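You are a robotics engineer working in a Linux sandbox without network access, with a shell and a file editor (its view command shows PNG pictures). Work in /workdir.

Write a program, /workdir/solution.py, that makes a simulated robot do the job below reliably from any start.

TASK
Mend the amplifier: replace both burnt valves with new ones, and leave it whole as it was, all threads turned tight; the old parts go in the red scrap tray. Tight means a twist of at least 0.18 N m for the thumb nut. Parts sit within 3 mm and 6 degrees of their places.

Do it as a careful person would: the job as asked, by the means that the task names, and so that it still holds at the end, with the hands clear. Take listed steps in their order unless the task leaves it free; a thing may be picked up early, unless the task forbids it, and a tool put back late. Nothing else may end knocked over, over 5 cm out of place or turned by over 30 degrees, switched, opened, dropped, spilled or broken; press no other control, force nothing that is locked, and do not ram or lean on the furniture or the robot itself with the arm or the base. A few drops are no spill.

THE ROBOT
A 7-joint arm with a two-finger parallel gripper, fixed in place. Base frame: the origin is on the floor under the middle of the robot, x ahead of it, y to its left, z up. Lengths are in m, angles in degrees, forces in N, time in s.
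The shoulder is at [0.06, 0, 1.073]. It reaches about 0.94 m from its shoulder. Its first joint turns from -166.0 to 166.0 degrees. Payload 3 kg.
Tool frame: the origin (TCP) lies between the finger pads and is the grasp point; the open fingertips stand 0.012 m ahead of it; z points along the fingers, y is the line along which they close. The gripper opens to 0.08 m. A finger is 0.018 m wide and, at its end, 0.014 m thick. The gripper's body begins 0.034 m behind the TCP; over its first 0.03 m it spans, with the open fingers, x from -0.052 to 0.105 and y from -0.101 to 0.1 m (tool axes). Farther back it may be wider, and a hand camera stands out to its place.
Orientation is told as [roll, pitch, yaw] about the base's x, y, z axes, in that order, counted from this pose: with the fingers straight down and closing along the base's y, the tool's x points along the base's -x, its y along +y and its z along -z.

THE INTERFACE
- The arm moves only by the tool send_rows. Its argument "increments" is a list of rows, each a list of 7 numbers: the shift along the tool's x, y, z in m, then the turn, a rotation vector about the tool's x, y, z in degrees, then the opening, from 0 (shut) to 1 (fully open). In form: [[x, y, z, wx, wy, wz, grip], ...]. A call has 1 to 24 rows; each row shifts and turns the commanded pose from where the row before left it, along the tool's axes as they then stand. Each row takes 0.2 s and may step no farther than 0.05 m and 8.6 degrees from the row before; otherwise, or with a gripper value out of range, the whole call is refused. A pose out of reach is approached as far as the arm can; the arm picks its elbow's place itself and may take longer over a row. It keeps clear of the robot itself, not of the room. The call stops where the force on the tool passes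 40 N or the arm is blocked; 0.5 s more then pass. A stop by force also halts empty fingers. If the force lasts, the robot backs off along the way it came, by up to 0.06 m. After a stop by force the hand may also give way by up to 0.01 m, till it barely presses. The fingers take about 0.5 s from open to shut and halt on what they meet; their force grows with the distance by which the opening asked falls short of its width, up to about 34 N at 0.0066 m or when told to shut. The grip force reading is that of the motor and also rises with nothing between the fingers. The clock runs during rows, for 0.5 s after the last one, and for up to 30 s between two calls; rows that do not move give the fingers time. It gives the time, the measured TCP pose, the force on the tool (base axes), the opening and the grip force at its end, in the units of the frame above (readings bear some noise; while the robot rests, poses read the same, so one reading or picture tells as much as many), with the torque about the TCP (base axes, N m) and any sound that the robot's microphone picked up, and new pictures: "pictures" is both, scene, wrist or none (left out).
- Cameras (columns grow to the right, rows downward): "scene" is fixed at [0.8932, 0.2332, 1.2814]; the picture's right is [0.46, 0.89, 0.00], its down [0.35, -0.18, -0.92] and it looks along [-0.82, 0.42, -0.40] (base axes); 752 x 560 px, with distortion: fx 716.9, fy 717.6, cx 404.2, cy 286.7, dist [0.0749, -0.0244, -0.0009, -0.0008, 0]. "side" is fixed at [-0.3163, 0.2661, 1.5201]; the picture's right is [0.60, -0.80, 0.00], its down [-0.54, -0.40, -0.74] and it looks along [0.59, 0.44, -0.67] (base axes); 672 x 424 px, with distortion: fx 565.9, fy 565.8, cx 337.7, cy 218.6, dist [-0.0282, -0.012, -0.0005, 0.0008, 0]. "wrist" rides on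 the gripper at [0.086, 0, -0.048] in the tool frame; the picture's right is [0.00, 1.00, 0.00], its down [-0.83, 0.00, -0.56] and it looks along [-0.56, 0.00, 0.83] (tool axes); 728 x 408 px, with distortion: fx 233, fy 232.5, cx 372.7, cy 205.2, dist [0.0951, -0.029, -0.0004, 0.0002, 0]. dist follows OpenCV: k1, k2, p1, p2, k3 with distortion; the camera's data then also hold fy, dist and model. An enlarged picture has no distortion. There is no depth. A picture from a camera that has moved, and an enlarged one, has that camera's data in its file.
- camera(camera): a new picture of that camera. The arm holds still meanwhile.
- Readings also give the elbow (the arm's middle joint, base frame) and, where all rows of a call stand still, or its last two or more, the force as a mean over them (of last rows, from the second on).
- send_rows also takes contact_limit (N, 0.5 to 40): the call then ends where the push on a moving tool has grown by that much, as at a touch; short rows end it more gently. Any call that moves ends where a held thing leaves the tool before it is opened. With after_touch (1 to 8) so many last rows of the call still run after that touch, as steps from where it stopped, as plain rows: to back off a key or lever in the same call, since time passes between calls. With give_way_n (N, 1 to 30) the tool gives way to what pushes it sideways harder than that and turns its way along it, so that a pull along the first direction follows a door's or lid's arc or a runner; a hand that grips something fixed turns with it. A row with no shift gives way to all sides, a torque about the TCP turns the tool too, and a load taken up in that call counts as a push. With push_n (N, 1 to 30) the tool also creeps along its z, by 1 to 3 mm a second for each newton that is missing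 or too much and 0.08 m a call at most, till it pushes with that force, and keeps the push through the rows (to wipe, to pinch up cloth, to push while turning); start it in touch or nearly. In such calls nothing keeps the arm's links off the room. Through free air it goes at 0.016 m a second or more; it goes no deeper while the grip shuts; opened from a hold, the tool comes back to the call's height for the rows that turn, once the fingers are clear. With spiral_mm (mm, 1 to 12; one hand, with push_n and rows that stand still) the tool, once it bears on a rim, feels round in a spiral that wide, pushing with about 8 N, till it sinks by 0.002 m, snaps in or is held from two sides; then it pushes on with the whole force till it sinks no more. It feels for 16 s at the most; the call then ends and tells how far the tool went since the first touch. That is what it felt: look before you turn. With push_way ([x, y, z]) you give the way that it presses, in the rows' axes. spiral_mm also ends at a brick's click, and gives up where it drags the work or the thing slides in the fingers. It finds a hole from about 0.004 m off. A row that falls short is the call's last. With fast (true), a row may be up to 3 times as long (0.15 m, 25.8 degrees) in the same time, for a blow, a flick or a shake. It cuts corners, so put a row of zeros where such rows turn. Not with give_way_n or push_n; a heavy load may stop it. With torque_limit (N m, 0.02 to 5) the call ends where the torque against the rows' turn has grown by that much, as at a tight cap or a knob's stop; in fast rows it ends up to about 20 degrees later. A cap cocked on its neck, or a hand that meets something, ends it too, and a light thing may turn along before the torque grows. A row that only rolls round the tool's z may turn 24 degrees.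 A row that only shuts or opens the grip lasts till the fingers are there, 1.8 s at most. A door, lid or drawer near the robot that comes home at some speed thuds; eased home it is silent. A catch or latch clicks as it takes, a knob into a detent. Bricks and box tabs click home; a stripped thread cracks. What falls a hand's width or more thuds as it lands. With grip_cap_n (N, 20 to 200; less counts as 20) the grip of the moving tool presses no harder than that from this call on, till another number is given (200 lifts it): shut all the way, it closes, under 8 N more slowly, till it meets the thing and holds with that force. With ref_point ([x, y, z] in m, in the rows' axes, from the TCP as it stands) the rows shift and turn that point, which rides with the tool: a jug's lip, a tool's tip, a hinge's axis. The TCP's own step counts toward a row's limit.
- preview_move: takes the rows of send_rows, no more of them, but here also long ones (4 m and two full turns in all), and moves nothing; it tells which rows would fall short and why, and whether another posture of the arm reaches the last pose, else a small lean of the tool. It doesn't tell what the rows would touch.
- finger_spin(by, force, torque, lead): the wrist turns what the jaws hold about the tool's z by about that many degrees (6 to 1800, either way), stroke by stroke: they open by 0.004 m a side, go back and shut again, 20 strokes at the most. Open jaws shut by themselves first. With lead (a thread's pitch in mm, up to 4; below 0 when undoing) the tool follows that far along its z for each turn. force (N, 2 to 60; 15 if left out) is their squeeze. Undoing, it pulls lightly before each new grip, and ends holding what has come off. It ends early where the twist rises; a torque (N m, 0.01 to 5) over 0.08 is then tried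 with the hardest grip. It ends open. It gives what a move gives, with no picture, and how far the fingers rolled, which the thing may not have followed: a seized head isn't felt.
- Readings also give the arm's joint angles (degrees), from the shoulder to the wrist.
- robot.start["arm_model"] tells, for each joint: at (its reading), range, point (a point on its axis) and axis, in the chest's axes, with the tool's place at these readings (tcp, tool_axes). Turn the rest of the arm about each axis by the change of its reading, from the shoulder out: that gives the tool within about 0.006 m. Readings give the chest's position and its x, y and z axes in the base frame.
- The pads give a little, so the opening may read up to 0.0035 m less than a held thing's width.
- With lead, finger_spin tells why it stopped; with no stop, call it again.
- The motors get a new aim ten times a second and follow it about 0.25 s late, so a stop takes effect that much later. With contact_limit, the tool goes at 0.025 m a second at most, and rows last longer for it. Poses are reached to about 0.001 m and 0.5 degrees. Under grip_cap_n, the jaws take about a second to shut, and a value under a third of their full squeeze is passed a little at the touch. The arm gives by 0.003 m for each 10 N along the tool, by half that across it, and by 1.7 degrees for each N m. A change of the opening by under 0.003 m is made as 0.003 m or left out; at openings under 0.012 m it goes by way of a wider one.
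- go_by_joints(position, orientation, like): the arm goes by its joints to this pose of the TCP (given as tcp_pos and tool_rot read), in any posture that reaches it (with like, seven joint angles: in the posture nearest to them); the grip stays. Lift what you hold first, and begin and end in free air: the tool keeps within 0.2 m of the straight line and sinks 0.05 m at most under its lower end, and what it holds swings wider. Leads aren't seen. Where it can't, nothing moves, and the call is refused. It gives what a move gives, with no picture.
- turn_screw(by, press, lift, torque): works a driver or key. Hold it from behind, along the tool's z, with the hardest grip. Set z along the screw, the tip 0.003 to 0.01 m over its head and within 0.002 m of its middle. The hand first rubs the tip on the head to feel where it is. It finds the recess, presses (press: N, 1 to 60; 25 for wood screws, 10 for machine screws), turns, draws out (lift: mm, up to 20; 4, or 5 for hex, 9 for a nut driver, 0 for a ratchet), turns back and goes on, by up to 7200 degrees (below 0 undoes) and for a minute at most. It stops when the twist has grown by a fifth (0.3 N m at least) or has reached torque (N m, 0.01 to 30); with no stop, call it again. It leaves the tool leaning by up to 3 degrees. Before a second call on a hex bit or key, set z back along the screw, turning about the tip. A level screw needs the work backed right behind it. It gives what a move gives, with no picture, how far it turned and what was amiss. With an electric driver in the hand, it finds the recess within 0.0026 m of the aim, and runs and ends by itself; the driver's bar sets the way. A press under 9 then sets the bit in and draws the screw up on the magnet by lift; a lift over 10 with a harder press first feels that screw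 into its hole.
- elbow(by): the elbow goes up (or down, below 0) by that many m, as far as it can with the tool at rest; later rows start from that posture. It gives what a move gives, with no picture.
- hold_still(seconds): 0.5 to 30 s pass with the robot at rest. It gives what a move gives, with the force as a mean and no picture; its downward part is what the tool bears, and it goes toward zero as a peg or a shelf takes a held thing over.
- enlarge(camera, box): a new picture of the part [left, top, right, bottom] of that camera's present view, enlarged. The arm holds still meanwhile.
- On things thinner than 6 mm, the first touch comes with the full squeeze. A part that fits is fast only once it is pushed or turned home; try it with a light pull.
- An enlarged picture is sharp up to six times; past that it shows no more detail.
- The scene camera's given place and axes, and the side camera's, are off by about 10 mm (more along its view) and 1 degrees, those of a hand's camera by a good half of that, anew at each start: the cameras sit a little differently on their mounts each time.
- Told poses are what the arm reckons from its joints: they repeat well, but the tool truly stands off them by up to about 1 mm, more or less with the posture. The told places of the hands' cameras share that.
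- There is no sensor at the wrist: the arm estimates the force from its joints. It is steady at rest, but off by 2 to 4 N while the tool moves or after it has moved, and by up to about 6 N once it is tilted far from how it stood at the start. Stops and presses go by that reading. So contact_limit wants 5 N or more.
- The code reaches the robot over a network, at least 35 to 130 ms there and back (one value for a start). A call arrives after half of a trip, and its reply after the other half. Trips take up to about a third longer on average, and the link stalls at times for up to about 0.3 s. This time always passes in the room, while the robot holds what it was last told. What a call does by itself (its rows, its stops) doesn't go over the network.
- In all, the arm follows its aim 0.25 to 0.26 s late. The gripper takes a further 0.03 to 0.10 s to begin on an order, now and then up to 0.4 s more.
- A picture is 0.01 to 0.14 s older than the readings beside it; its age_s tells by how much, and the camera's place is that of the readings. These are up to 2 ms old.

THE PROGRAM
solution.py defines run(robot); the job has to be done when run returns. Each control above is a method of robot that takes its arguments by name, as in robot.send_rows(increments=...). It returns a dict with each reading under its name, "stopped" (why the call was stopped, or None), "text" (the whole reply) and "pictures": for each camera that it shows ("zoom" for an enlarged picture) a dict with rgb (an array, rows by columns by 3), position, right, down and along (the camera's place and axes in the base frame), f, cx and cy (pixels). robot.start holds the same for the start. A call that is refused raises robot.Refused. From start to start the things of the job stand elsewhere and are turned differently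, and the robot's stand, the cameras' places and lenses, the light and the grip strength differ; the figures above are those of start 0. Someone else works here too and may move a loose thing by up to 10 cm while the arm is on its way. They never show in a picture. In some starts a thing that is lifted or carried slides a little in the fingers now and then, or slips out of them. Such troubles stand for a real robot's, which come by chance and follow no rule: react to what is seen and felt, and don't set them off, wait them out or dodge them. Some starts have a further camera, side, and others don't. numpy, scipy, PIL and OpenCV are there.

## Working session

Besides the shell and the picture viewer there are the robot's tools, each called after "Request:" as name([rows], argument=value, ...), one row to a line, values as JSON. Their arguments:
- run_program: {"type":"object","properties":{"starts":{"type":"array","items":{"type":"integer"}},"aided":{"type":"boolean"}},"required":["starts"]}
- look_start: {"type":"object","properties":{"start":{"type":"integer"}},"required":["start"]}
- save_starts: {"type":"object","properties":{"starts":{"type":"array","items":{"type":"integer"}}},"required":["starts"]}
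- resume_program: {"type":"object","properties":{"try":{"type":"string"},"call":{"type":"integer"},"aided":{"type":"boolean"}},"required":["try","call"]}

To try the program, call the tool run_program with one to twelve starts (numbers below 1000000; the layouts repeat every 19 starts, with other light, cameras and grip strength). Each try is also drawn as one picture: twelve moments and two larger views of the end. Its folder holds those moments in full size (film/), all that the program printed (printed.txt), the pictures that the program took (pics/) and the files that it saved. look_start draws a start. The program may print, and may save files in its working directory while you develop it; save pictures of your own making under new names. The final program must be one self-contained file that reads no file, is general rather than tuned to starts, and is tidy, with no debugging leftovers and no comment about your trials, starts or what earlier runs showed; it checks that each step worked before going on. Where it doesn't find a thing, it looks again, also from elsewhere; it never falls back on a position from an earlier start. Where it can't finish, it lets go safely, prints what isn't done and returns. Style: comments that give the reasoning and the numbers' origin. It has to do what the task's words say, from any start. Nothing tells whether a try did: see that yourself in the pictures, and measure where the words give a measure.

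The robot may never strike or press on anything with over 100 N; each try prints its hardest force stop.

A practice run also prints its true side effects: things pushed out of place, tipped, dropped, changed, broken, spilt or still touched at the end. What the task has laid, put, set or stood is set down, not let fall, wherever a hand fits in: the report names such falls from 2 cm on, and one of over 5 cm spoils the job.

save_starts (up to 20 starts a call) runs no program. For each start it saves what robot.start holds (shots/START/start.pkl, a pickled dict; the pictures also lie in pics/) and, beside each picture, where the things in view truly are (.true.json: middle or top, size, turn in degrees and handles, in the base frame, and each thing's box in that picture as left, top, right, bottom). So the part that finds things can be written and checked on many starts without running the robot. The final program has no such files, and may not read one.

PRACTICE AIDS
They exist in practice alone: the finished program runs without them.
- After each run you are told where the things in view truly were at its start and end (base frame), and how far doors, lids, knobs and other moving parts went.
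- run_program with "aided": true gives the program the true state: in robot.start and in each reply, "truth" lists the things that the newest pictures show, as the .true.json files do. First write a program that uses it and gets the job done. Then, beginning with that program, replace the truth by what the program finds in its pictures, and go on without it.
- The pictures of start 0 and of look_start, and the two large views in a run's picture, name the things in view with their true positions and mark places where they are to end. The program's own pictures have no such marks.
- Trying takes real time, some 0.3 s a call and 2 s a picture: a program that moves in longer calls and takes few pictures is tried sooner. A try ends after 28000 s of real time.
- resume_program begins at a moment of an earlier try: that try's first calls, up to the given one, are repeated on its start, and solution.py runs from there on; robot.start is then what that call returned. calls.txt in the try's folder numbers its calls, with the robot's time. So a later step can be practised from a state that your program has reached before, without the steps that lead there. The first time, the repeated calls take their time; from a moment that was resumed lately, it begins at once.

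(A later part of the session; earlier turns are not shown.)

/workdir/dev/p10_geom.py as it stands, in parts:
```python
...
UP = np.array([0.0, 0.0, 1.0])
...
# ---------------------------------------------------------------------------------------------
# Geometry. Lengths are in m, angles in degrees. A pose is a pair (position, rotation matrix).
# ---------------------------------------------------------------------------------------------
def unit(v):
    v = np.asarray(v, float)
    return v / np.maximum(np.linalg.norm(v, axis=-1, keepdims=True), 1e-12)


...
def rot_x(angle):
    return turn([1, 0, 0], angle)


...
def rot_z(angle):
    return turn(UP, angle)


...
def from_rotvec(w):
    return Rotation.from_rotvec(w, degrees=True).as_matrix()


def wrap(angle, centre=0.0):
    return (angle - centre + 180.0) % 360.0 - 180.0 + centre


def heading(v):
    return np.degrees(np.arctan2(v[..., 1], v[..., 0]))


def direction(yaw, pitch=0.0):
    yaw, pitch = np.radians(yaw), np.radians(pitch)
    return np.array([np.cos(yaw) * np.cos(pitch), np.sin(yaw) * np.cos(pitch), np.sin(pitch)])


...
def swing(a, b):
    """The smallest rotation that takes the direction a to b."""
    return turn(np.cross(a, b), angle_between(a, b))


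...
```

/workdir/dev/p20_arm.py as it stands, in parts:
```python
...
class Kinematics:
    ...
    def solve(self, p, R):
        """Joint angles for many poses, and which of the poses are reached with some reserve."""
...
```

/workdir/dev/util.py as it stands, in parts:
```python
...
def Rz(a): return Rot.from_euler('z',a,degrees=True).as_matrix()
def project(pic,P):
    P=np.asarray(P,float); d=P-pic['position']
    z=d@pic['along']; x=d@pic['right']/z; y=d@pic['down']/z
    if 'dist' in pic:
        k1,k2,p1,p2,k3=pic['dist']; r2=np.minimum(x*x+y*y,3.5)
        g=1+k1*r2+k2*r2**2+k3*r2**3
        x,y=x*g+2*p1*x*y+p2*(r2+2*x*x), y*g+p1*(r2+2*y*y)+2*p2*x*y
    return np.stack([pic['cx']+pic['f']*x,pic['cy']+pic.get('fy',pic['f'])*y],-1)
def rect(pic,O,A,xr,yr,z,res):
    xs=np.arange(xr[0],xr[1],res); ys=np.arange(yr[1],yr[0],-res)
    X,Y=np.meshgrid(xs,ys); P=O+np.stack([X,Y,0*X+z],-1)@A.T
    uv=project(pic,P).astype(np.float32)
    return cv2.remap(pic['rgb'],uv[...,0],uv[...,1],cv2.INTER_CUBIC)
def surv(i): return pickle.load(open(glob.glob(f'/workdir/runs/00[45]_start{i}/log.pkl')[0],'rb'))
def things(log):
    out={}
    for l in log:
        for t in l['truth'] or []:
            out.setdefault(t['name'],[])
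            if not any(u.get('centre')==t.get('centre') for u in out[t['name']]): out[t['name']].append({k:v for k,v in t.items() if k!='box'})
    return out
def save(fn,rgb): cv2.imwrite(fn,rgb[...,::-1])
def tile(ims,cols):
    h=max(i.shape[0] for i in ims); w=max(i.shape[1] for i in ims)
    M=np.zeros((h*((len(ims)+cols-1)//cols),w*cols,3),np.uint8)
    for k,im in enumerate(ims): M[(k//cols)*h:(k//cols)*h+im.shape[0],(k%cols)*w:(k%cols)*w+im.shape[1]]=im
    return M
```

View /workdir/pics/a.png

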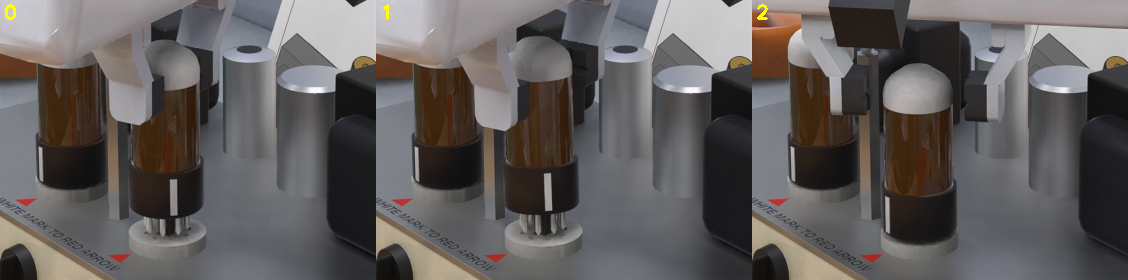

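```bash
cd /workdir/dev; cat >> util.py <<'EOF'
def grid(im,xr,yr,res,st,col=(0,255,255)):
    im=im.copy(); ov=im.copy()
    for x in np.arange(np.ceil(xr[0]/st)*st,xr[1],st):
        u=int(round((x-xr[0])/res)); cv2.line(ov,(u,0),(u,4000),col,1); cv2.putText(im,str(int(round(x*1000))),(u+2,12),0,0.4,(0,0,255),1)
    for y in np.arange(np.ceil(yr[0]/st)*st,yr[1],st):
        v=int(round((yr[1]-y)/res)); cv2.line(ov,(0,v),(4000,v),col,1); cv2.putText(im,str(int(round(y*1000))),(2,v-2),0,0.4,(0,0,255),1)
    return cv2.addWeighted(im,0.7,ov,0.3,0)
def load(run): return pickle.load(open(glob.glob(f'/workdir/runs/{run}*/log.pkl')[0],'rb'))
EOF
python3 -c "
from util import *
log=load('003')
O=np.array([0.3149,0.5127,0.74]);A=Rz(-45)
xr,yr=(-0.17,0.17),(-0.07,0.14)
a=grid(rect(log[2]['pic'],O,A,xr,yr,0.05,0.00045),xr,yr,0.00045,0.02)
b=grid(rect(log[2]['pic'],O,A,xr,yr,0.12,0.00045),xr,yr,0.00045,0.02)
xr,yr=(0.2,0.32),(-0.02,0.04)
c=grid(rect(log[7]['pic'],O,A,xr,yr,0.016,0.00016),xr,yr,0.00016,0.01)
xr,yr=(-0.06,0.06),(-0.04,0.02)
d=grid(rect(log[3]['pic'],O,A,xr,yr,0.05,0.00016),xr,yr,0.00016,0.01)
save('../pics/a.png',tile([a,b,c,d],2))
"
```

```text
(no output)
```

View /workdir/pics/a.png

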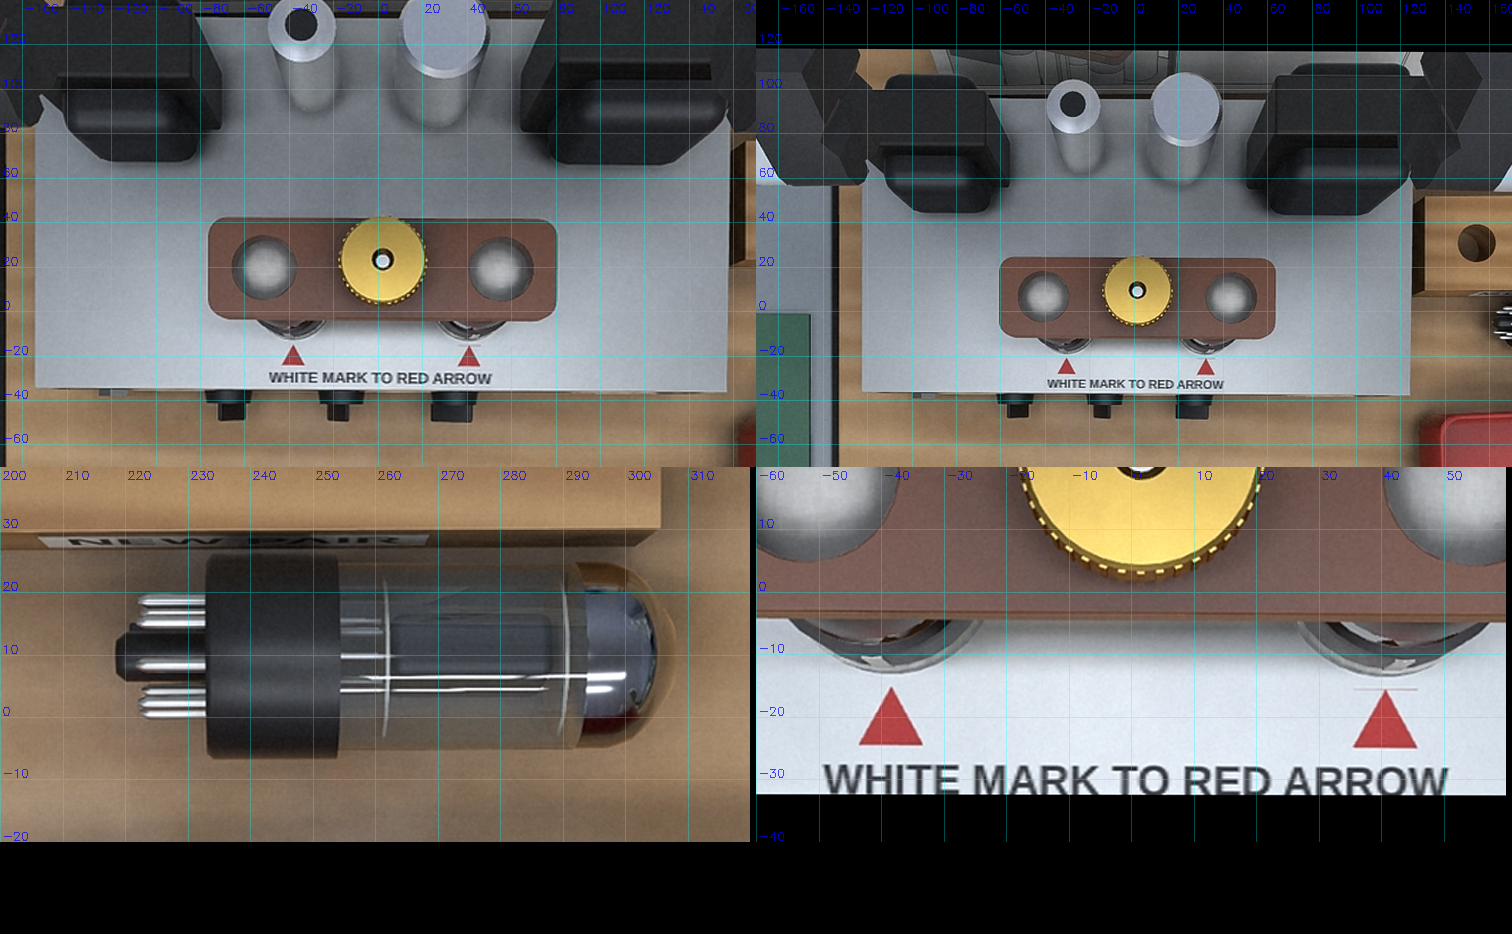

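```bash
cd /workdir/dev; python3 -c "
from util import *
def col(pic,P,r=2):
    uv=project(pic,P); u,v=int(uv[0]),int(uv[1])
    if not(r<=u<pic['rgb'].shape[1]-r and r<=v<pic['rgb'].shape[0]-r): return None
    return np.median(pic['rgb'][v-r:v+r+1,u-r:u+r+1].reshape(-1,3),0)
rows={}
for i in range(19):
    log=surv(i); T=things(log)
    nut=T['thumb nut'][0]['centre']; A=Rz(T['retainer bar'][0]['yaw']); O=np.array([nut[0],nut[1],0.74])
    W=lambda *p:O+A@p
    for k in (1,3,5):
        pic=log[k]['pic']
        pts={'wood':W(0.12,-0.15,0),'wood2':W(0.18,0.12,0),'chassis':W(0.1,-0.01,0.05),'tray':np.array(T['red scrap tray'][0]['top'])}
        if 'valve holder' in T: pts['holder']=np.array(T['valve holder'][0]['centre'])+[0,0,0.012]
        if k==5: pts.update(bar=W(0.021,0,0.138),nut=W(0.007,0,0.153),card=W(0.1,0.152,0.012))
        for n,P in pts.items():
            c=col(pic,P)
            if c is not None: 
                L=np.log(c+8); rows.setdefault(n,[]).append([L[0]-L[1],L[1]-L[2],c.mean()])
    import pickle
    s=pickle.load(open(f'../shots/{i}/start.pkl','rb'))
    for cam in('scene','side'):
        c=col(s['pictures'][cam],np.array(T['red scrap tray'][0]['top']))
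        if c is not None: L=np.log(c+8); rows.setdefault('tray_'+cam,[]).append([L[0]-L[1],L[1]-L[2],c.mean()])
for n,r in rows.items():
    r=np.array(r); print(n,len(r),*[np.round(np.percentile(r[:,j],[0,10,50,90,100]),2) for j in range(3)])
ims=[surv(i)[0]['pic']['rgb'] for i in (0,3,11,14)]
save('../pics/a.png',tile(ims,2))
"
```

```text
wood 21 [0.05 0.08 0.18 0.22 0.25] [0.2  0.23 0.27 0.32 0.32] [113.33 124.33 162.   192.67 229.  ]
wood2 57 [-0.02  0.18  0.22  0.26  0.28] [0.02 0.26 0.33 0.36 0.38] [ 86.    90.67 112.67 136.27 178.  ]
chassis 57 [-0.13 -0.05 -0.    0.02  0.05] [-0.06 -0.03  0.03  0.05  0.05] [124.33 145.2  191.67 236.   255.  ]
tray 19 [0.6  0.7  0.76 0.8  0.86] [-0.01  0.03  0.07  0.1   0.11] [ 84.67  88.27 114.67 134.2  163.  ]
holder 49 [0.14 0.2  0.25 0.29 0.34] [0.27 0.32 0.37 0.4  0.41] [ 88.   101.13 125.   158.6  194.  ]
bar 19 [0.25 0.32 0.35 0.39 0.42] [0.15 0.16 0.22 0.25 0.26] [ 37.33  48.33  64.67  81.93 130.33]
nut 19 [0.02 0.13 0.19 0.24 0.28] [0.56 0.59 0.64 0.68 0.7 ] [ 33.67  73.   112.33 143.67 211.67]
card 19 [-0.1  -0.02  0.02  0.05  0.08] [-0.05  0.    0.05  0.08  0.14] [14.33 18.87 52.67 69.27 85.67]
tray_scene 19 [0.9  0.92 0.97 1.03 1.07] [0.05 0.09 0.12 0.16 0.21] [ 61.    81.73  96.67 110.4  123.33]
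tray_side 19 [-0.04  0.76  0.82  0.93  0.96] [-0.01  0.04  0.09  0.12  0.13] [ 86.67  91.73 106.   136.87 149.67]
```

View /workdir/pics/a.png

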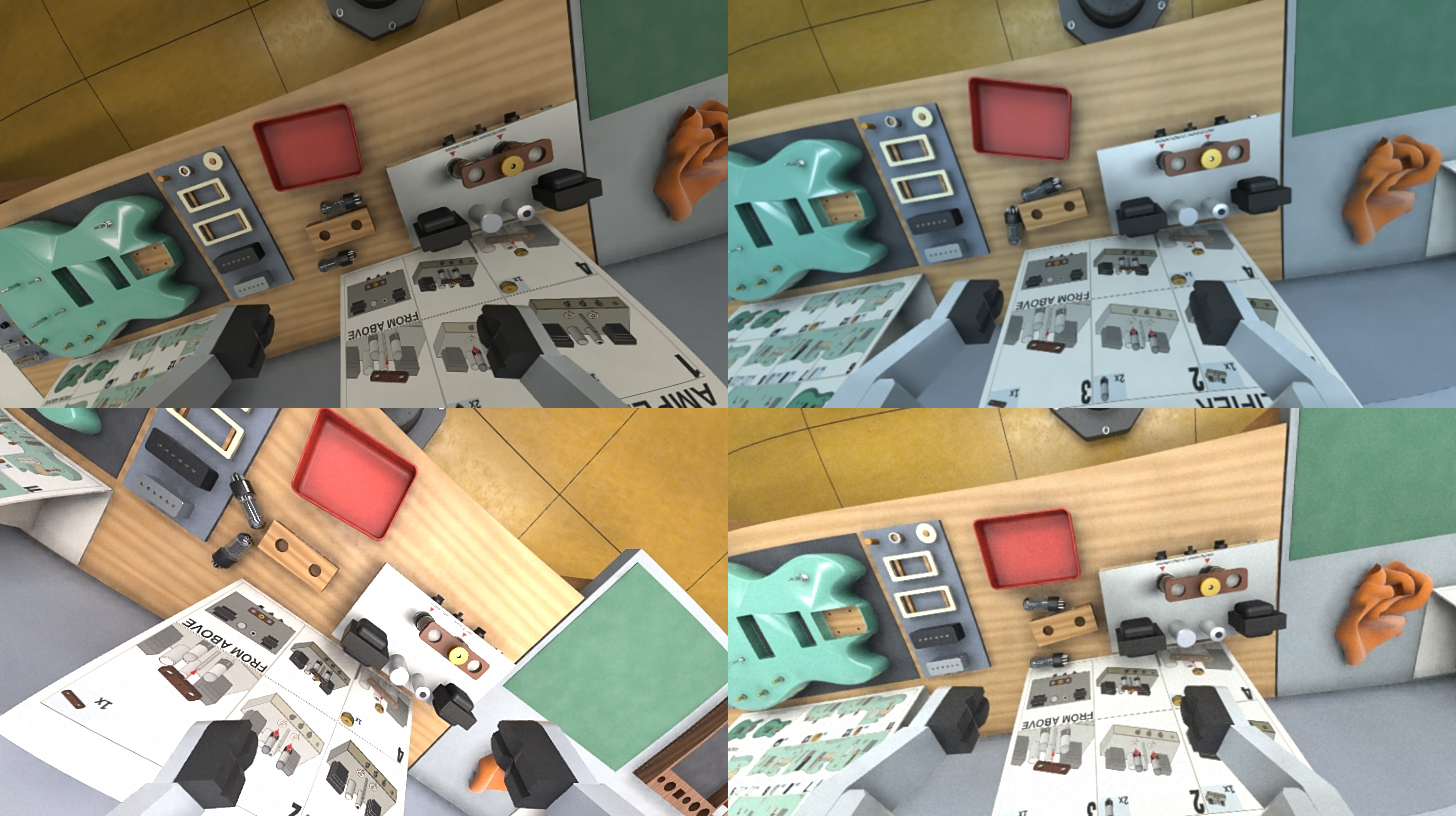

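```bash
cd /workdir/dev; cat > p15_shapes.py <<'EOF'

def place(pose, points):
    """Points given in a pose's own frame, in the frame that the pose is given in."""
    return pose[0] + np.asarray(points, float) @ pose[1].T


def local(pose, points):
    return (np.asarray(points, float) - pose[0]) @ pose[1]


def chain(a, b):
    return place(a, b[0]), a[1] @ b[1]


def inverse(pose):
    return -pose[0] @ pose[1], pose[1].T


def ring(radius, z, x=0.0, y=0.0, count=48):
    a = np.linspace(0, 2 * np.pi, count, endpoint=False)
    return np.stack([x + radius * np.cos(a), y + radius * np.sin(a), np.full(count, z)], 1)


def rounded_rectangle(half_x, half_y, radius, z):
    corner = ring(radius, z, count=24)
    return np.vstack([np.roll(corner, -6 * k, 0)[:7] + [sx * (half_x - radius), sy * (half_y - radius), 0]
                      for k, (sx, sy) in enumerate([(1, 1), (-1, 1), (-1, -1), (1, -1)])])


def subdivide(loop, spacing):
    """Evenly spaced points round a closed loop."""
    closed = np.vstack([loop, loop[:1]])
    along = np.concatenate([[0], np.cumsum(np.linalg.norm(np.diff(closed, axis=0), axis=1))])
    at = np.linspace(0, along[-1], max(8, int(along[-1] / spacing)), endpoint=False)
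    return np.stack([np.interp(at, along, closed[:, k]) for k in range(3)], 1)


def silhouette(points, eye):
    """The loop that bounds a convex body, given by points of its surface, as seen from eye."""
    seen = (points - eye) @ swing(UP, points.mean(0) - eye)
    flat = (seen[:, :2] / seen[:, 2:]).astype(np.float32)
    return points[cv2.convexHull(1000 * flat, returnPoints=False)[:, 0]]


# Solids are functions that give the signed distance of points (base frame) from them.

def overshoot(excess):
    return np.linalg.norm(np.maximum(excess, 0), axis=-1) + np.minimum(excess.max(-1), 0)


def box(pose, low, high):
    middle, half = np.add(high, low) / 2, np.subtract(high, low) / 2
    return lambda points: overshoot(np.abs(local(pose, points) - middle) - half)


def cylinder(pose, radius, low, high, x=0.0, y=0.0):
    def distance(points):
        p = local(pose, points) - [x, y, (low + high) / 2]
        return overshoot(np.stack([np.hypot(p[..., 0], p[..., 1]) - radius,
                                   np.abs(p[..., 2]) - (high - low) / 2], -1))
    return distance


def capsule(pose, radius, low, high):
    def distance(points):
        p = local(pose, points)
        return np.linalg.norm(p - np.clip(p, [0, 0, low], [0, 0, high]), axis=-1) - radius
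    return distance


def nearest(solids, points):
    distance = np.full(np.shape(points)[:-1], np.inf)
    for solid in solids:
        distance = np.minimum(distance, solid(points))
    return distance

EOF
cat > p25_hand.py <<'EOF'

# ---------------------------------------------------------------------------------------------
# The hand's shape in the tool frame: the data sheet's figures, the rest measured in side views.
# ---------------------------------------------------------------------------------------------

FINGERTIP = 0.012                       # ahead of the TCP
PAD_HALF_WIDTH, PAD_THICKNESS = 0.009, 0.0145
WRIST_CAMERA = np.array([0.086, 0.0, -0.048])


def skin(sections, spacing):
    """Points on a body given by its rectangular sections (z, x low, x high, y low, y high)."""
    sections = np.array(sections, float)
    levels = np.concatenate([np.linspace(a, b, int(np.ceil(np.abs(b - a)[0] / spacing)) + 1)
                             for a, b in zip(sections, sections[1:])])
    points = []
    for k, (z, x0, x1, y0, y1) in enumerate(levels):
        xs, ys = (np.linspace(a, b, int(np.ceil((b - a) / spacing)) + 1) for a, b in ((x0, x1), (y0, y1)))
        points += [(x, y, z) for x in xs for y in ys if k == 0 or x in (x0, x1) or y in (y0, y1)]
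    return np.unique(np.round(points, 5), axis=0)


FINGER = np.vstack([
    skin([(FINGERTIP, -0.009, 0.009, 0, PAD_THICKNESS), (-0.006, -0.009, 0.009, 0, 0.015)], 0.005),
    skin([(-0.006, -0.009, 0.009, 0, 0.015), (-0.024, -0.0105, 0.0105, 0.007, 0.0265),
          (-0.034, -0.0105, 0.0105, 0.012, 0.0265)], 0.011)])
HAND_BODY = np.vstack([
    skin([(-0.034, -0.019, 0.019, -0.101, 0.101), (-0.045, -0.023, 0.023, -0.104, 0.104)], 0.012),
    skin([(-0.045, -0.023, 0.023, -0.104, 0.104), (-0.125, -0.030, 0.030, -0.104, 0.104)], 0.027),
    skin([(-0.045, -0.053, -0.029, -0.018, 0.018), (-0.086, -0.053, -0.029, -0.018, 0.018)], 0.012),
    skin([(-0.047, 0.084, 0.097, -0.016, 0.016), (-0.072, 0.072, 0.114, -0.016, 0.016),     # camera
          (-0.088, 0.045, 0.100, -0.016, 0.016), (-0.102, 0.02, 0.05, -0.008, 0.008)], 0.012),
    *[ring(0.048, z, count=16) for z in (-0.100, -0.125, -0.150, -0.175)],                  # flange
    *[ring(0.028, z, 0.0, y, 8) for z in (-0.120, -0.150) for y in (-0.072, 0.072)]])       # its lugs
LINK_RADIUS = 0.062


def finger_points(opening):
    one = FINGER + [0, opening / 2, 0]
    return np.stack([one, one * [1, -1, 1]])

EOF
cat > p30_vision.py <<'EOF'

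# ---------------------------------------------------------------------------------------------
# Seeing: colour classes and templates find a thing, its edges in several views then measure it.
# ---------------------------------------------------------------------------------------------

class View:
    """A picture. mount is the camera's error (shift and turn in its own axes), shared by reference."""

    def __init__(self, picture, mount=None, blockers=()):
        self.picture = picture
        self.rgb = picture["rgb"].astype(np.float32)
        axes = np.stack([picture["right"], picture["down"], picture["along"]], 1)
        self.told = np.array(picture["position"], float), Rotation.from_matrix(axes).as_matrix()
        self.mount = np.zeros(6) if mount is None else mount
        self.f = np.array([picture["f"], picture.get("fy", picture["f"])])
        self.centre = np.array([picture["cx"], picture["cy"]])
        self.dist = picture.get("dist")
        self.blockers = blockers        # convex bodies in front of the scene, such as the fingers
        self.mask()

    def mask(self):
        self.open = np.ones(self.rgb.shape[:2], np.uint8)
        for body in self.blockers:
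            hull = cv2.convexHull(self.project(body).astype(np.int32))
            cv2.fillConvexPoly(self.open, hull, 0)
            cv2.polylines(self.open, [hull], True, 0, int(0.07 * self.f[0]))    # 4 mm at the fingers

    def pose(self, extra=0.0):
        error = self.mount + extra
        return chain(self.told, (error[:3], from_rotvec(error[3:])))

    def project(self, points, extra=0.0):
        p = local(self.pose(extra), points)
        xy = np.clip(p[..., :2] / np.maximum(p[..., 2:], 1e-3), -4, 4)
        if self.dist is not None:
            k1, k2, p1, p2, k3 = self.dist
            x, y = xy[..., 0], xy[..., 1]
            r2 = np.minimum(x * x + y * y, 3.3)         # the lens model holds only inside the picture
            xy = xy * (1 + k1 * r2 + k2 * r2 ** 2 + k3 * r2 ** 3)[..., None] + np.stack(
                [2 * p1 * x * y + p2 * (r2 + 2 * x * x), p1 * (r2 + 2 * y * y) + 2 * p2 * x * y], -1)
        return self.centre + self.f * xy

    def hit(self, pixel, z):
        """Where a pixel's ray meets the level z."""
        xy = (np.asarray(pixel, float) - self.centre) / self.f
        if self.dist is not None:
            xy = cv2.undistortPoints(xy.reshape(1, 1, 2), np.eye(3), np.array(self.dist))[0, 0]
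        eye, axes = self.pose()
        ray = axes @ [*xy, 1.0]
        return eye + ray * (z - eye[2]) / min(ray[2], -1e-3)

    def read(self, pixels, image=None):
        """Colours at a 2-d array of pixels, and whether the scene is in view there."""
        u, v = pixels.astype(np.float32).transpose(2, 0, 1)
        image = self.rgb if image is None else image
        return (cv2.remap(image, u, v, cv2.INTER_LINEAR, borderMode=cv2.BORDER_REPLICATE),
                cv2.remap(self.open, u, v, cv2.INTER_NEAREST) > 0)

    def read_plane(self, points):
        """Like read, for a grid of points; smoothed to the grid's spacing to take out the grain."""
        pixels = self.project(points)
        spacing = np.median(np.linalg.norm(np.diff(pixels, axis=1), axis=-1))
        return self.read(pixels, cv2.GaussianBlur(self.rgb, (0, 0), max(0.5, 0.4 * spacing)))

    def sees(self, points, solids):
        """Whether the line of sight to each point misses the solids."""
        toward = unit(self.pose()[0] - points)
        steps = np.concatenate([np.arange(0.003, 0.04, 0.003), np.arange(0.04, 0.16, 0.008)])
        return nearest(solids, points[:, None] + steps[:, None] * toward[:, None]).min(1) > -0.0005


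def plane(pose, x_range, y_range, z, cell):
    """A level grid of points in a pose's frame; rows run along its y, columns along its x."""
    x, y = np.meshgrid(np.arange(*x_range, cell), np.arange(*y_range, cell))
    return place(pose, np.stack([x, y, np.full_like(x, z)], -1))


def ramp(value, zero, one):
    return np.clip((value - zero) / (one - zero), 0, 1).astype(np.float32)


class Colours:
    """Soft colour classes. They rest on ratios of the channels, which the light hardly changes.

    Typical (log red/green, log green/blue): grey (0, 0), bench wood (0.21, 0.32), the bar
    (0.35, 0.2), brass (0.19, 0.64), the tray (0.76, 0.07); a camera's cast shifts them by 0.06.
    """

    def __init__(self, rgb, seen=True):
        logs = np.log(rgb + 8.0)
        rg, gb = logs[..., 0] - logs[..., 1], logs[..., 1] - logs[..., 2]
        warmth, hue, self.light = rg + gb, rg - gb, logs.mean(-1)
        woody = seen & (warmth > 0.25) & (warmth < 0.8) & (hue > -0.28) & (hue < 0.0)
        wood_warmth, wood_hue, self.wood_light = (
            np.median(v[woody]) if woody.sum() > 50 else default
            for v, default in ((warmth, 0.53), (hue, -0.11), (self.light, np.median(self.light))))
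        hue, warmth = hue - wood_hue, warmth / wood_warmth
        self.red = ramp(hue, 0.35, 0.55) * ramp(gb, 0.4, 0.3) * seen
        self.brown = ramp(hue, 0.08, 0.18) * ramp(hue, 0.6, 0.45) * ramp(warmth, 0.3, 0.5) * ramp(warmth, 2.1, 1.7) * seen
        self.brass = ramp(hue, -0.12, -0.24) * ramp(warmth, 0.7, 1.0) * seen
        self.wood = ramp(warmth, 0.45, 0.7) * ramp(np.abs(hue), 0.26, 0.16) * ramp(warmth, 2.0, 1.7) * seen
        self.grey = ramp(np.abs(warmth), 0.75, 0.45) * seen
        self.dark = ramp(self.light - self.wood_light, -0.35, -0.8) * seen
        self.pale = self.grey * ramp(self.light - self.wood_light, -0.2, 0.1)


def search(points, cell, radius, score, yaws, count=1, apart=0.02):
    """The best places of a pattern on a grid, as (score, point, yaw against the grid's x).

    score(mean) rates all places at once; mean(image, shape) averages an image over the part of
    the pattern for which shape(x, y) is true.
    """
    n = int(radius / cell)
    x, y = np.meshgrid(np.arange(-n, n + 1) * cell, np.arange(-n, n + 1) * cell)
    best, best_yaw = np.full(points.shape[:2], -np.inf), np.zeros(points.shape[:2])
    for yaw in yaws:
        c, s = direction(yaw)[:2]

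        def mean(image, shape):
            kernel = shape(c * x + s * y, c * y - s * x).astype(np.float32)
            return cv2.filter2D(np.float32(image), -1, kernel / kernel.sum(), borderType=cv2.BORDER_CONSTANT)

        rated = score(mean)
        best_yaw[rated > best] = yaw
        best = np.maximum(best, rated)
    found = []
    for _ in range(count):
        at = np.unravel_index(np.argmax(best), best.shape)
        found.append((best[at], points[at], best_yaw[at]))
        best[np.linalg.norm(points - points[at], axis=-1) < apart] = -np.inf
    return found


def within(x0, x1, y0, y1):
    return lambda x, y: (x >= x0) & (x <= x1) & (y >= y0) & (y <= y1)


def around(r0, r1, x0=0.0):
    return lambda x, y: (np.hypot(x - x0, y) >= r0) & (np.hypot(x - x0, y) <= r1)


# How the inside of an outline differs from its surroundings (None: in any way).
DARKER, BRIGHTER = -unit([1, 1, 1]), unit([1, 1, 1])
REDDER, YELLOWER, GREYER = unit([0.3, -1, -0.7]), unit([0.7, 1, -0.3]), unit([-1, -0.5, 0.3])


def find_edges(view, pose, outlines, reach, solids, extra):
    """Look across a thing's outlines for the picture's edges, up to reach to either side.

    Returns the outlines' points (thing's frame), their normals and edges (pixels), and weights.
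    """
    eye = view.pose(extra)[0]
    scale = view.f[0] / local(view.pose(extra), pose[0])[2]
    half = max(3.0, reach * scale)
    offsets = np.linspace(-half, half, 2 * int(min(half * 2, 20)) + 1)
    image = cv2.GaussianBlur(view.rgb, (0, 0), max(0.8, half / 12))
    columns = []
    for loop, contrast, *keep in outlines(local(pose, eye)):
        points = subdivide(loop, max(0.0012, 4 / scale))
        pixels = view.project(place(pose, points), extra)
        tangent = unit(np.roll(pixels, -1, 0) - np.roll(pixels, 1, 0))
        normal = tangent[:, ::-1] * [1, -1] * np.sign(cv2.contourArea(np.float32(pixels), True))
        use = np.sum(tangent * np.roll(tangent, 1, 0), 1) > 0.9         # corners have no normal
        use &= keep[0](points) if keep else True
        colours, seen = view.read(pixels[:, None] + offsets[:, None] * normal[:, None], image)
        use &= seen.all(1) & view.sees(place(pose, points), solids)
        inward = -np.gradient(colours, offsets, axis=1)
        strength = np.linalg.norm(inward, axis=2) if contrast is None else inward @ contrast
        peak = np.where((strength[:, 1:-1] >= strength[:, :-2]) & (strength[:, 1:-1] > strength[:, 2:]),
                        strength[:, 1:-1] * np.exp(-0.7 * (offsets[1:-1] / half) ** 2), 0)
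        at = peak.argmax(1) + 1
        a, b, c = (strength[np.arange(len(at)), at + k] for k in (-1, 0, 1))
        fraction = np.clip(0.5 * (a - c) / np.minimum(a - 2 * b + c, -1e-6), -1, 1)
        edge = pixels + (offsets[at] + fraction * (offsets[1] - offsets[0]))[:, None] * normal
        # An edge counts fully from a step of about a fifth of the local brightness on.
        step = peak.max(1) * max(0.8, half / 12, 1.2) * 2.5 / (colours.mean((1, 2)) + 20)
        columns.append((points[use], normal[use], edge[use], ramp(step[use], 0.03, 0.2)))
    return [np.concatenate(column) for column in zip(*columns)]


def fit(views, outlines, pose, spread, reaches, solids=(), calibrate=False):
    """Move a thing's pose till its outlines lie on the edges in all views.

    spread says how far the pose may be off (shift along and turn about the base's axes). Each
    view may shift by 0.3 mm and 0.05 degrees of its own, for the arm's posture errors; with
    calibrate, the hand camera's mount error (6 mm, 0.6 degrees by the data sheet) is solved too.
    Returns the pose and the share of the outlines that found their edge.
    """
    mount = [0.006] * 3 + [0.6] * 3 if calibrate else [1e-7] * 6
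    sigma = np.concatenate([spread, mount] + [[0.0003] * 3 + [0.05] * 3] * len(views))
    x, first, share = np.zeros(len(sigma)), pose, 0.0
    for reach in reaches:
        own = [slice(12 + 6 * k, 18 + 6 * k) for k in range(len(views))]
        edges = [find_edges(view, pose, outlines, reach, solids, x[6:12] + x[part])
                 for view, part in zip(views, own)]
        for tolerance in np.geomspace(reach, reach / 5, 5):
            normal_matrix, gradient = np.eye(len(x)), x / sigma
            good, total = 0.0, 0
            for view, part, (points, normal, edge, weight) in zip(views, own, edges):
                camera, world = view.pose(x[6:12] + x[part]), place(pose, points)
                seen = local(camera, world)
                miss = np.sum((view.project(world, x[6:12] + x[part]) - edge) * normal, 1) * seen[:, 2] / view.f[0]
                slope = np.column_stack([normal, -np.sum(normal * seen[:, :2], 1) / seen[:, 2]])
                pull = slope @ camera[1].T
                J = np.zeros((len(points), len(x)))
                J[:, :6] = np.hstack([pull, np.radians(np.cross(world - pose[0], pull))])
                J[:, 6:12] = J[:, part] = np.hstack([-slope, np.radians(np.cross(slope, seen))])
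                J *= sigma
                # Neighbouring points share their errors, so each counts as a loose measurement.
                w = weight / (1 + (miss / tolerance) ** 2) ** 2 / max(0.0005, 2 * tolerance) ** 2
                normal_matrix += J.T @ (w[:, None] * J)
                gradient += J.T @ (w * miss)
                good += np.sum(np.sqrt(weight) * (np.abs(miss) < np.maximum(0.0005, seen[:, 2] / view.f[0])))
                total += len(points)
            x -= sigma * np.linalg.solve(normal_matrix, gradient)
            pose, share = (first[0] + x[:3], from_rotvec(x[3:6]) @ first[1]), good / max(total, 30)
    if calibrate:
        views[0].mount += x[6:12]
    return pose, share

EOF
cat > p40_things.py <<'EOF'

# ---------------------------------------------------------------------------------------------
# The things of the job, each in a frame of its own. Sizes were measured in enlarged pictures.
# ---------------------------------------------------------------------------------------------

BENCH_GUESS = 0.74      # the usual height of a workbench; the pictures then measure it
ORIGIN = np.zeros(3), np.eye(3)

# Amplifier: origin on the bench under the stud, x along the bar, y away from the front panel.
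DECK, SOCKET_TOP, POST_TOP, STUD_TOP = 0.050, 0.056, 0.130, 0.150
SOCKET_X = (-0.038, 0.038)
DECK_FRONT, DECK_BACK, DECK_HALF = -0.040, 0.120, 0.150
ARROW_TIP, ARROW_BASE, ARROW_HALF = -0.019, -0.028, 0.005
# Bar and nut: origin in the middle of the underside.
BAR_HALF, BAR_THICKNESS, BAR_HOLE = (0.056, 0.016), 0.008, 0.010
NUT_RADIUS, NUT_HEIGHT, NUT_NECK, NUT_FACE = 0.013, 0.015, 0.005, 0.012
# Valve: origin in the underside of its base, z toward the dome, x toward the white mark.
BASE_RADIUS, BASE_HEIGHT, GLASS_RADIUS, VALVE_TOP = 0.016, 0.020, 0.0143, 0.072
PINS_RADIUS, PINS_LENGTH, SPIGOT_LENGTH = 0.010, 0.011, 0.014
DOME_CENTRE = VALVE_TOP - GLASS_RADIUS
# Holder and tray: origin in the middle of the underside, x along the long side.
HOLDER_HALF, HOLDER_HEIGHT, HOLDER_HOLE, HOLE_X = (0.065, 0.028), 0.024, 0.011, (-0.034, 0.034)
TRAY_HALF, TRAY_HEIGHT, TRAY_FLOOR, TRAY_WALL = (0.085, 0.0625), 0.032, 0.004, 0.004
# Instruction card: origin at the right end of its foot, leaning back along y.
CARD_WIDTH, CARD_LENGTH, CARD_LEAN = 0.42, 0.30, 20.0


def lifted(pose, z, x=0.0):
    return place(pose, [x, 0.0, z]), pose[1]


def amp_solids(pose):
    return [box(pose, [-DECK_HALF, DECK_FRONT, 0], [DECK_HALF, DECK_BACK, DECK]),
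            box(pose, [-0.125, -0.056, 0.010], [0.045, DECK_FRONT, 0.040]),         # knobs
            box(pose, [-0.135, 0.055, DECK], [-0.065, 0.115, 0.112]),               # transformers
            box(pose, [0.058, 0.052, DECK], [0.138, 0.120, 0.122]),
            box(pose, [-0.042, 0.072, DECK], [0.042, 0.106, 0.112]),                # the two cans
            cylinder(pose, 0.0052, DECK, POST_TOP), cylinder(pose, 0.0025, DECK, STUD_TOP),
            *[cylinder(pose, BASE_RADIUS, DECK, SOCKET_TOP, x) for x in SOCKET_X]]


def bar_solids(pose):
    return [box(pose, [-BAR_HALF[0], -BAR_HALF[1], 0], [*BAR_HALF, BAR_THICKNESS])]


def nut_solids(pose):
    return [cylinder(pose, NUT_RADIUS, NUT_NECK, NUT_HEIGHT), cylinder(pose, 0.008, 0, NUT_NECK)]


def valve_solids(pose):
    return [cylinder(pose, BASE_RADIUS, 0, BASE_HEIGHT), capsule(pose, GLASS_RADIUS, BASE_HEIGHT, DOME_CENTRE),
            cylinder(pose, PINS_RADIUS, -SPIGOT_LENGTH, 0)]


def holder_solids(pose):
    return [box(pose, [-HOLDER_HALF[0], -HOLDER_HALF[1], 0], [*HOLDER_HALF, HOLDER_HEIGHT])]


def tray_solids(pose):
    x, y = TRAY_HALF
    outside = box(pose, [-x, -y, 0], [x, y, TRAY_HEIGHT])
    inside = box(pose, [TRAY_WALL - x, TRAY_WALL - y, TRAY_FLOOR], [x - TRAY_WALL, y - TRAY_WALL, 1.0])
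    return [lambda points: np.maximum(outside(points), -inside(points))]


def card_face(pose):
    return pose[0], pose[1] @ rot_x(-CARD_LEAN)


def card_solids(pose):
    return [box(card_face(pose), [-CARD_WIDTH, 0, -0.01], [0, 0.15, CARD_LENGTH])]


def prism(loop, height):
    return np.vstack([loop, loop + height * UP])


def deck_outlines(eye):
    arrows = [(np.array([[x, ARROW_TIP, DECK], [x - ARROW_HALF, ARROW_BASE, DECK],
                         [x + ARROW_HALF, ARROW_BASE, DECK]]), REDDER) for x in SOCKET_X]
    deck = rounded_rectangle(DECK_HALF, (DECK_BACK - DECK_FRONT) / 2, 0.001, DECK) + [0, (DECK_BACK + DECK_FRONT) / 2, 0]
    return arrows + [(deck, None, lambda p: p[:, 1] < 0.04)]


def bar_outlines(eye):
    body = prism(rounded_rectangle(*BAR_HALF, 0.006, 0.0), BAR_THICKNESS)

    def near_rim(x):        # the far rim has the hole's own brown wall beside it, and no contrast
        return lambda p: np.sum((p - [x, 0, 0])[:, :2] * unit(eye - [x, 0, 0])[:2], 1) > -0.001

    return [(silhouette(body, eye), None)] + [(ring(BAR_HOLE, BAR_THICKNESS, x), None, near_rim(x)) for x in SOCKET_X]


def nut_outlines(eye):
    return [(ring(NUT_FACE, NUT_HEIGHT), YELLOWER), (ring(0.003, NUT_HEIGHT), -YELLOWER)]


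def whole_amp_outlines(eye):
    """The amplifier with its bar and nut on."""
    outlines = deck_outlines(eye)
    for part, z in ((bar_outlines, POST_TOP), (nut_outlines, POST_TOP + BAR_THICKNESS)):
        for loop, contrast, *keep in part(eye - z * UP):
            outlines.append((loop + z * UP, contrast, *keep))
    return outlines


def assembled_solids(pose):
    valves = [valve_solids(lifted(pose, SOCKET_TOP, x)) for x in SOCKET_X]
    return (amp_solids(pose) + valves[0] + valves[1] + bar_solids(lifted(pose, POST_TOP))
            + nut_solids(lifted(pose, POST_TOP + BAR_THICKNESS)))


def spot_tray(view):
    """Rough place of the largest red patch that is as large as the tray, or None."""
    red = cv2.morphologyEx(np.uint8(Colours(cv2.blur(view.rgb, (3, 3)), view.open > 0).red > 0.5),
                           cv2.MORPH_OPEN, np.ones((3, 3), np.uint8))
    count, _, stats, centres = cv2.connectedComponentsWithStats(red)
    for k in sorted(range(1, count), key=lambda k: -stats[k, cv2.CC_STAT_AREA]):
        point = view.hit(centres[k], BENCH_GUESS + TRAY_HEIGHT / 2)
        area = stats[k, cv2.CC_STAT_AREA] * (local(view.pose(), point)[2] / view.f[0]) ** 2
        if 0.002 < area < 0.05 and np.hypot(*point[:2]) < 1.1:
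            return point
    return None


def spot_bar(view, points, cell, with_nut):
    colours = Colours(*view.read_plane(points))

    def body(x, y):
        return (within(-0.053, 0.053, -0.014, 0.014)(x, y) & (np.hypot(np.abs(x) - SOCKET_X[1], y) > 0.011)
                & (np.hypot(x, y) > 0.016))

    def score(mean):
        rim = mean(colours.brown, lambda x, y: within(-0.07, 0.07, -0.031, 0.031)(x, y) & ~within(-0.062, 0.062, -0.023, 0.023)(x, y))
        shape = mean(colours.brown, body) - rim
        return np.minimum(shape, 2 * mean(colours.brass, around(0, 0.011))) if with_nut else shape

    return search(points, cell, 0.08, score, range(0, 180, 6))[0]


def spot_amp(view, near, shoulder):
    """Rough pose of the amplifier, from its bar with the nut on; its front faces the robot."""
    top = POST_TOP + BAR_THICKNESS
    points = plane((near * [1, 1, 0] + BENCH_GUESS * UP, np.eye(3)), (-0.55, 0.55), (-0.55, 0.55), top, 0.002)
    score, point, yaw = spot_bar(view, points, 0.002, True)
    if score < 0.3:
        return None
    return point - top * UP, rot_z(wrap(yaw, heading(point - shoulder) - 90) if abs(
        wrap(yaw - heading(point - shoulder) + 90)) < 90 else yaw + 180)

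EOF
cat > t1.py <<'EOF'
exec(''.join(open(f).read() for f in ['p10_geom.py','p15_shapes.py','p20_arm.py','p25_hand.py','p30_vision.py','p40_things.py']))
import util, pickle, time
print(len(FINGER),len(HAND_BODY))
for i in range(19):
    s=pickle.load(open(f'../shots/{i}/start.pkl','rb')); log=util.surv(i); T=util.things(log)
    tr=np.array(T['red scrap tray'][0]['top']); nut=np.array(T['thumb nut'][0]['centre']); yaw=T['retainer bar'][0]['yaw']
    e=[spot_tray(View(s['pictures'][c])) for c in ('scene','side')]
    t=time.time(); v=View(log[0]['pic']); a=spot_amp(v,tr,np.array([0.06,0,1]))
    print(i,[None if x is None else np.round((x-tr)[:2]*1000) for x in e],np.round((a[0]-nut)[:2]*1000),round(wrap(heading(a[1][:,0])-yaw)),round(time.time()-t,2))
EOF
python3 t1.py
```

```text
109 475
0 [array([ 28., -12.]), array([-4., -2.])] [-3.  1.] 0 1.15
1 [array([5., 2.]), array([0., 9.])] [  3. -10.] 3 1.13
2 [array([ 45., -20.]), array([ 8., 12.])] [-4. -8.] 0 1.12
3 [array([3., 6.]), array([11., -5.])] [-1. -1.] -3 1.1
4 [array([-23.,  10.]), array([0., 5.])] [3. 3.] -3 1.13
5 [array([6., 7.]), array([-4., 16.])] [0. 4.] -3 1.13
6 [array([-18.,  23.]), array([-14.,   6.])] [-2.  3.] -3 1.13
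7 [array([ 15., -14.]), array([-9., -9.])] [ 7. -9.] -3 1.13
8 [array([10., 11.]), array([ 1., -6.])] [5. 5.] -3 1.12
9 [array([-11.,   3.]), array([-3., -3.])] [ 0. -1.] 3 1.11
10 [array([11., 13.]), array([4., 1.])] [-2. -4.] 0 1.12
11 [array([ 1., 11.]), array([ 1., -8.])] [-7.  5.] -3 1.12Traceback (most recent call last):
  File "/workdir/dev/t1.py", line 9, in <module>
    print(i,[None if x is None else np.round((x-tr)[:2]*1000) for x in e],np.round((a[0]-nut)[:2]*1000),round(wrap(heading(a[1][:,0])-yaw)),round(time.time()-t,2))
                                                                                    ~^^^
TypeError: 'NoneType' object is not subscriptable
```

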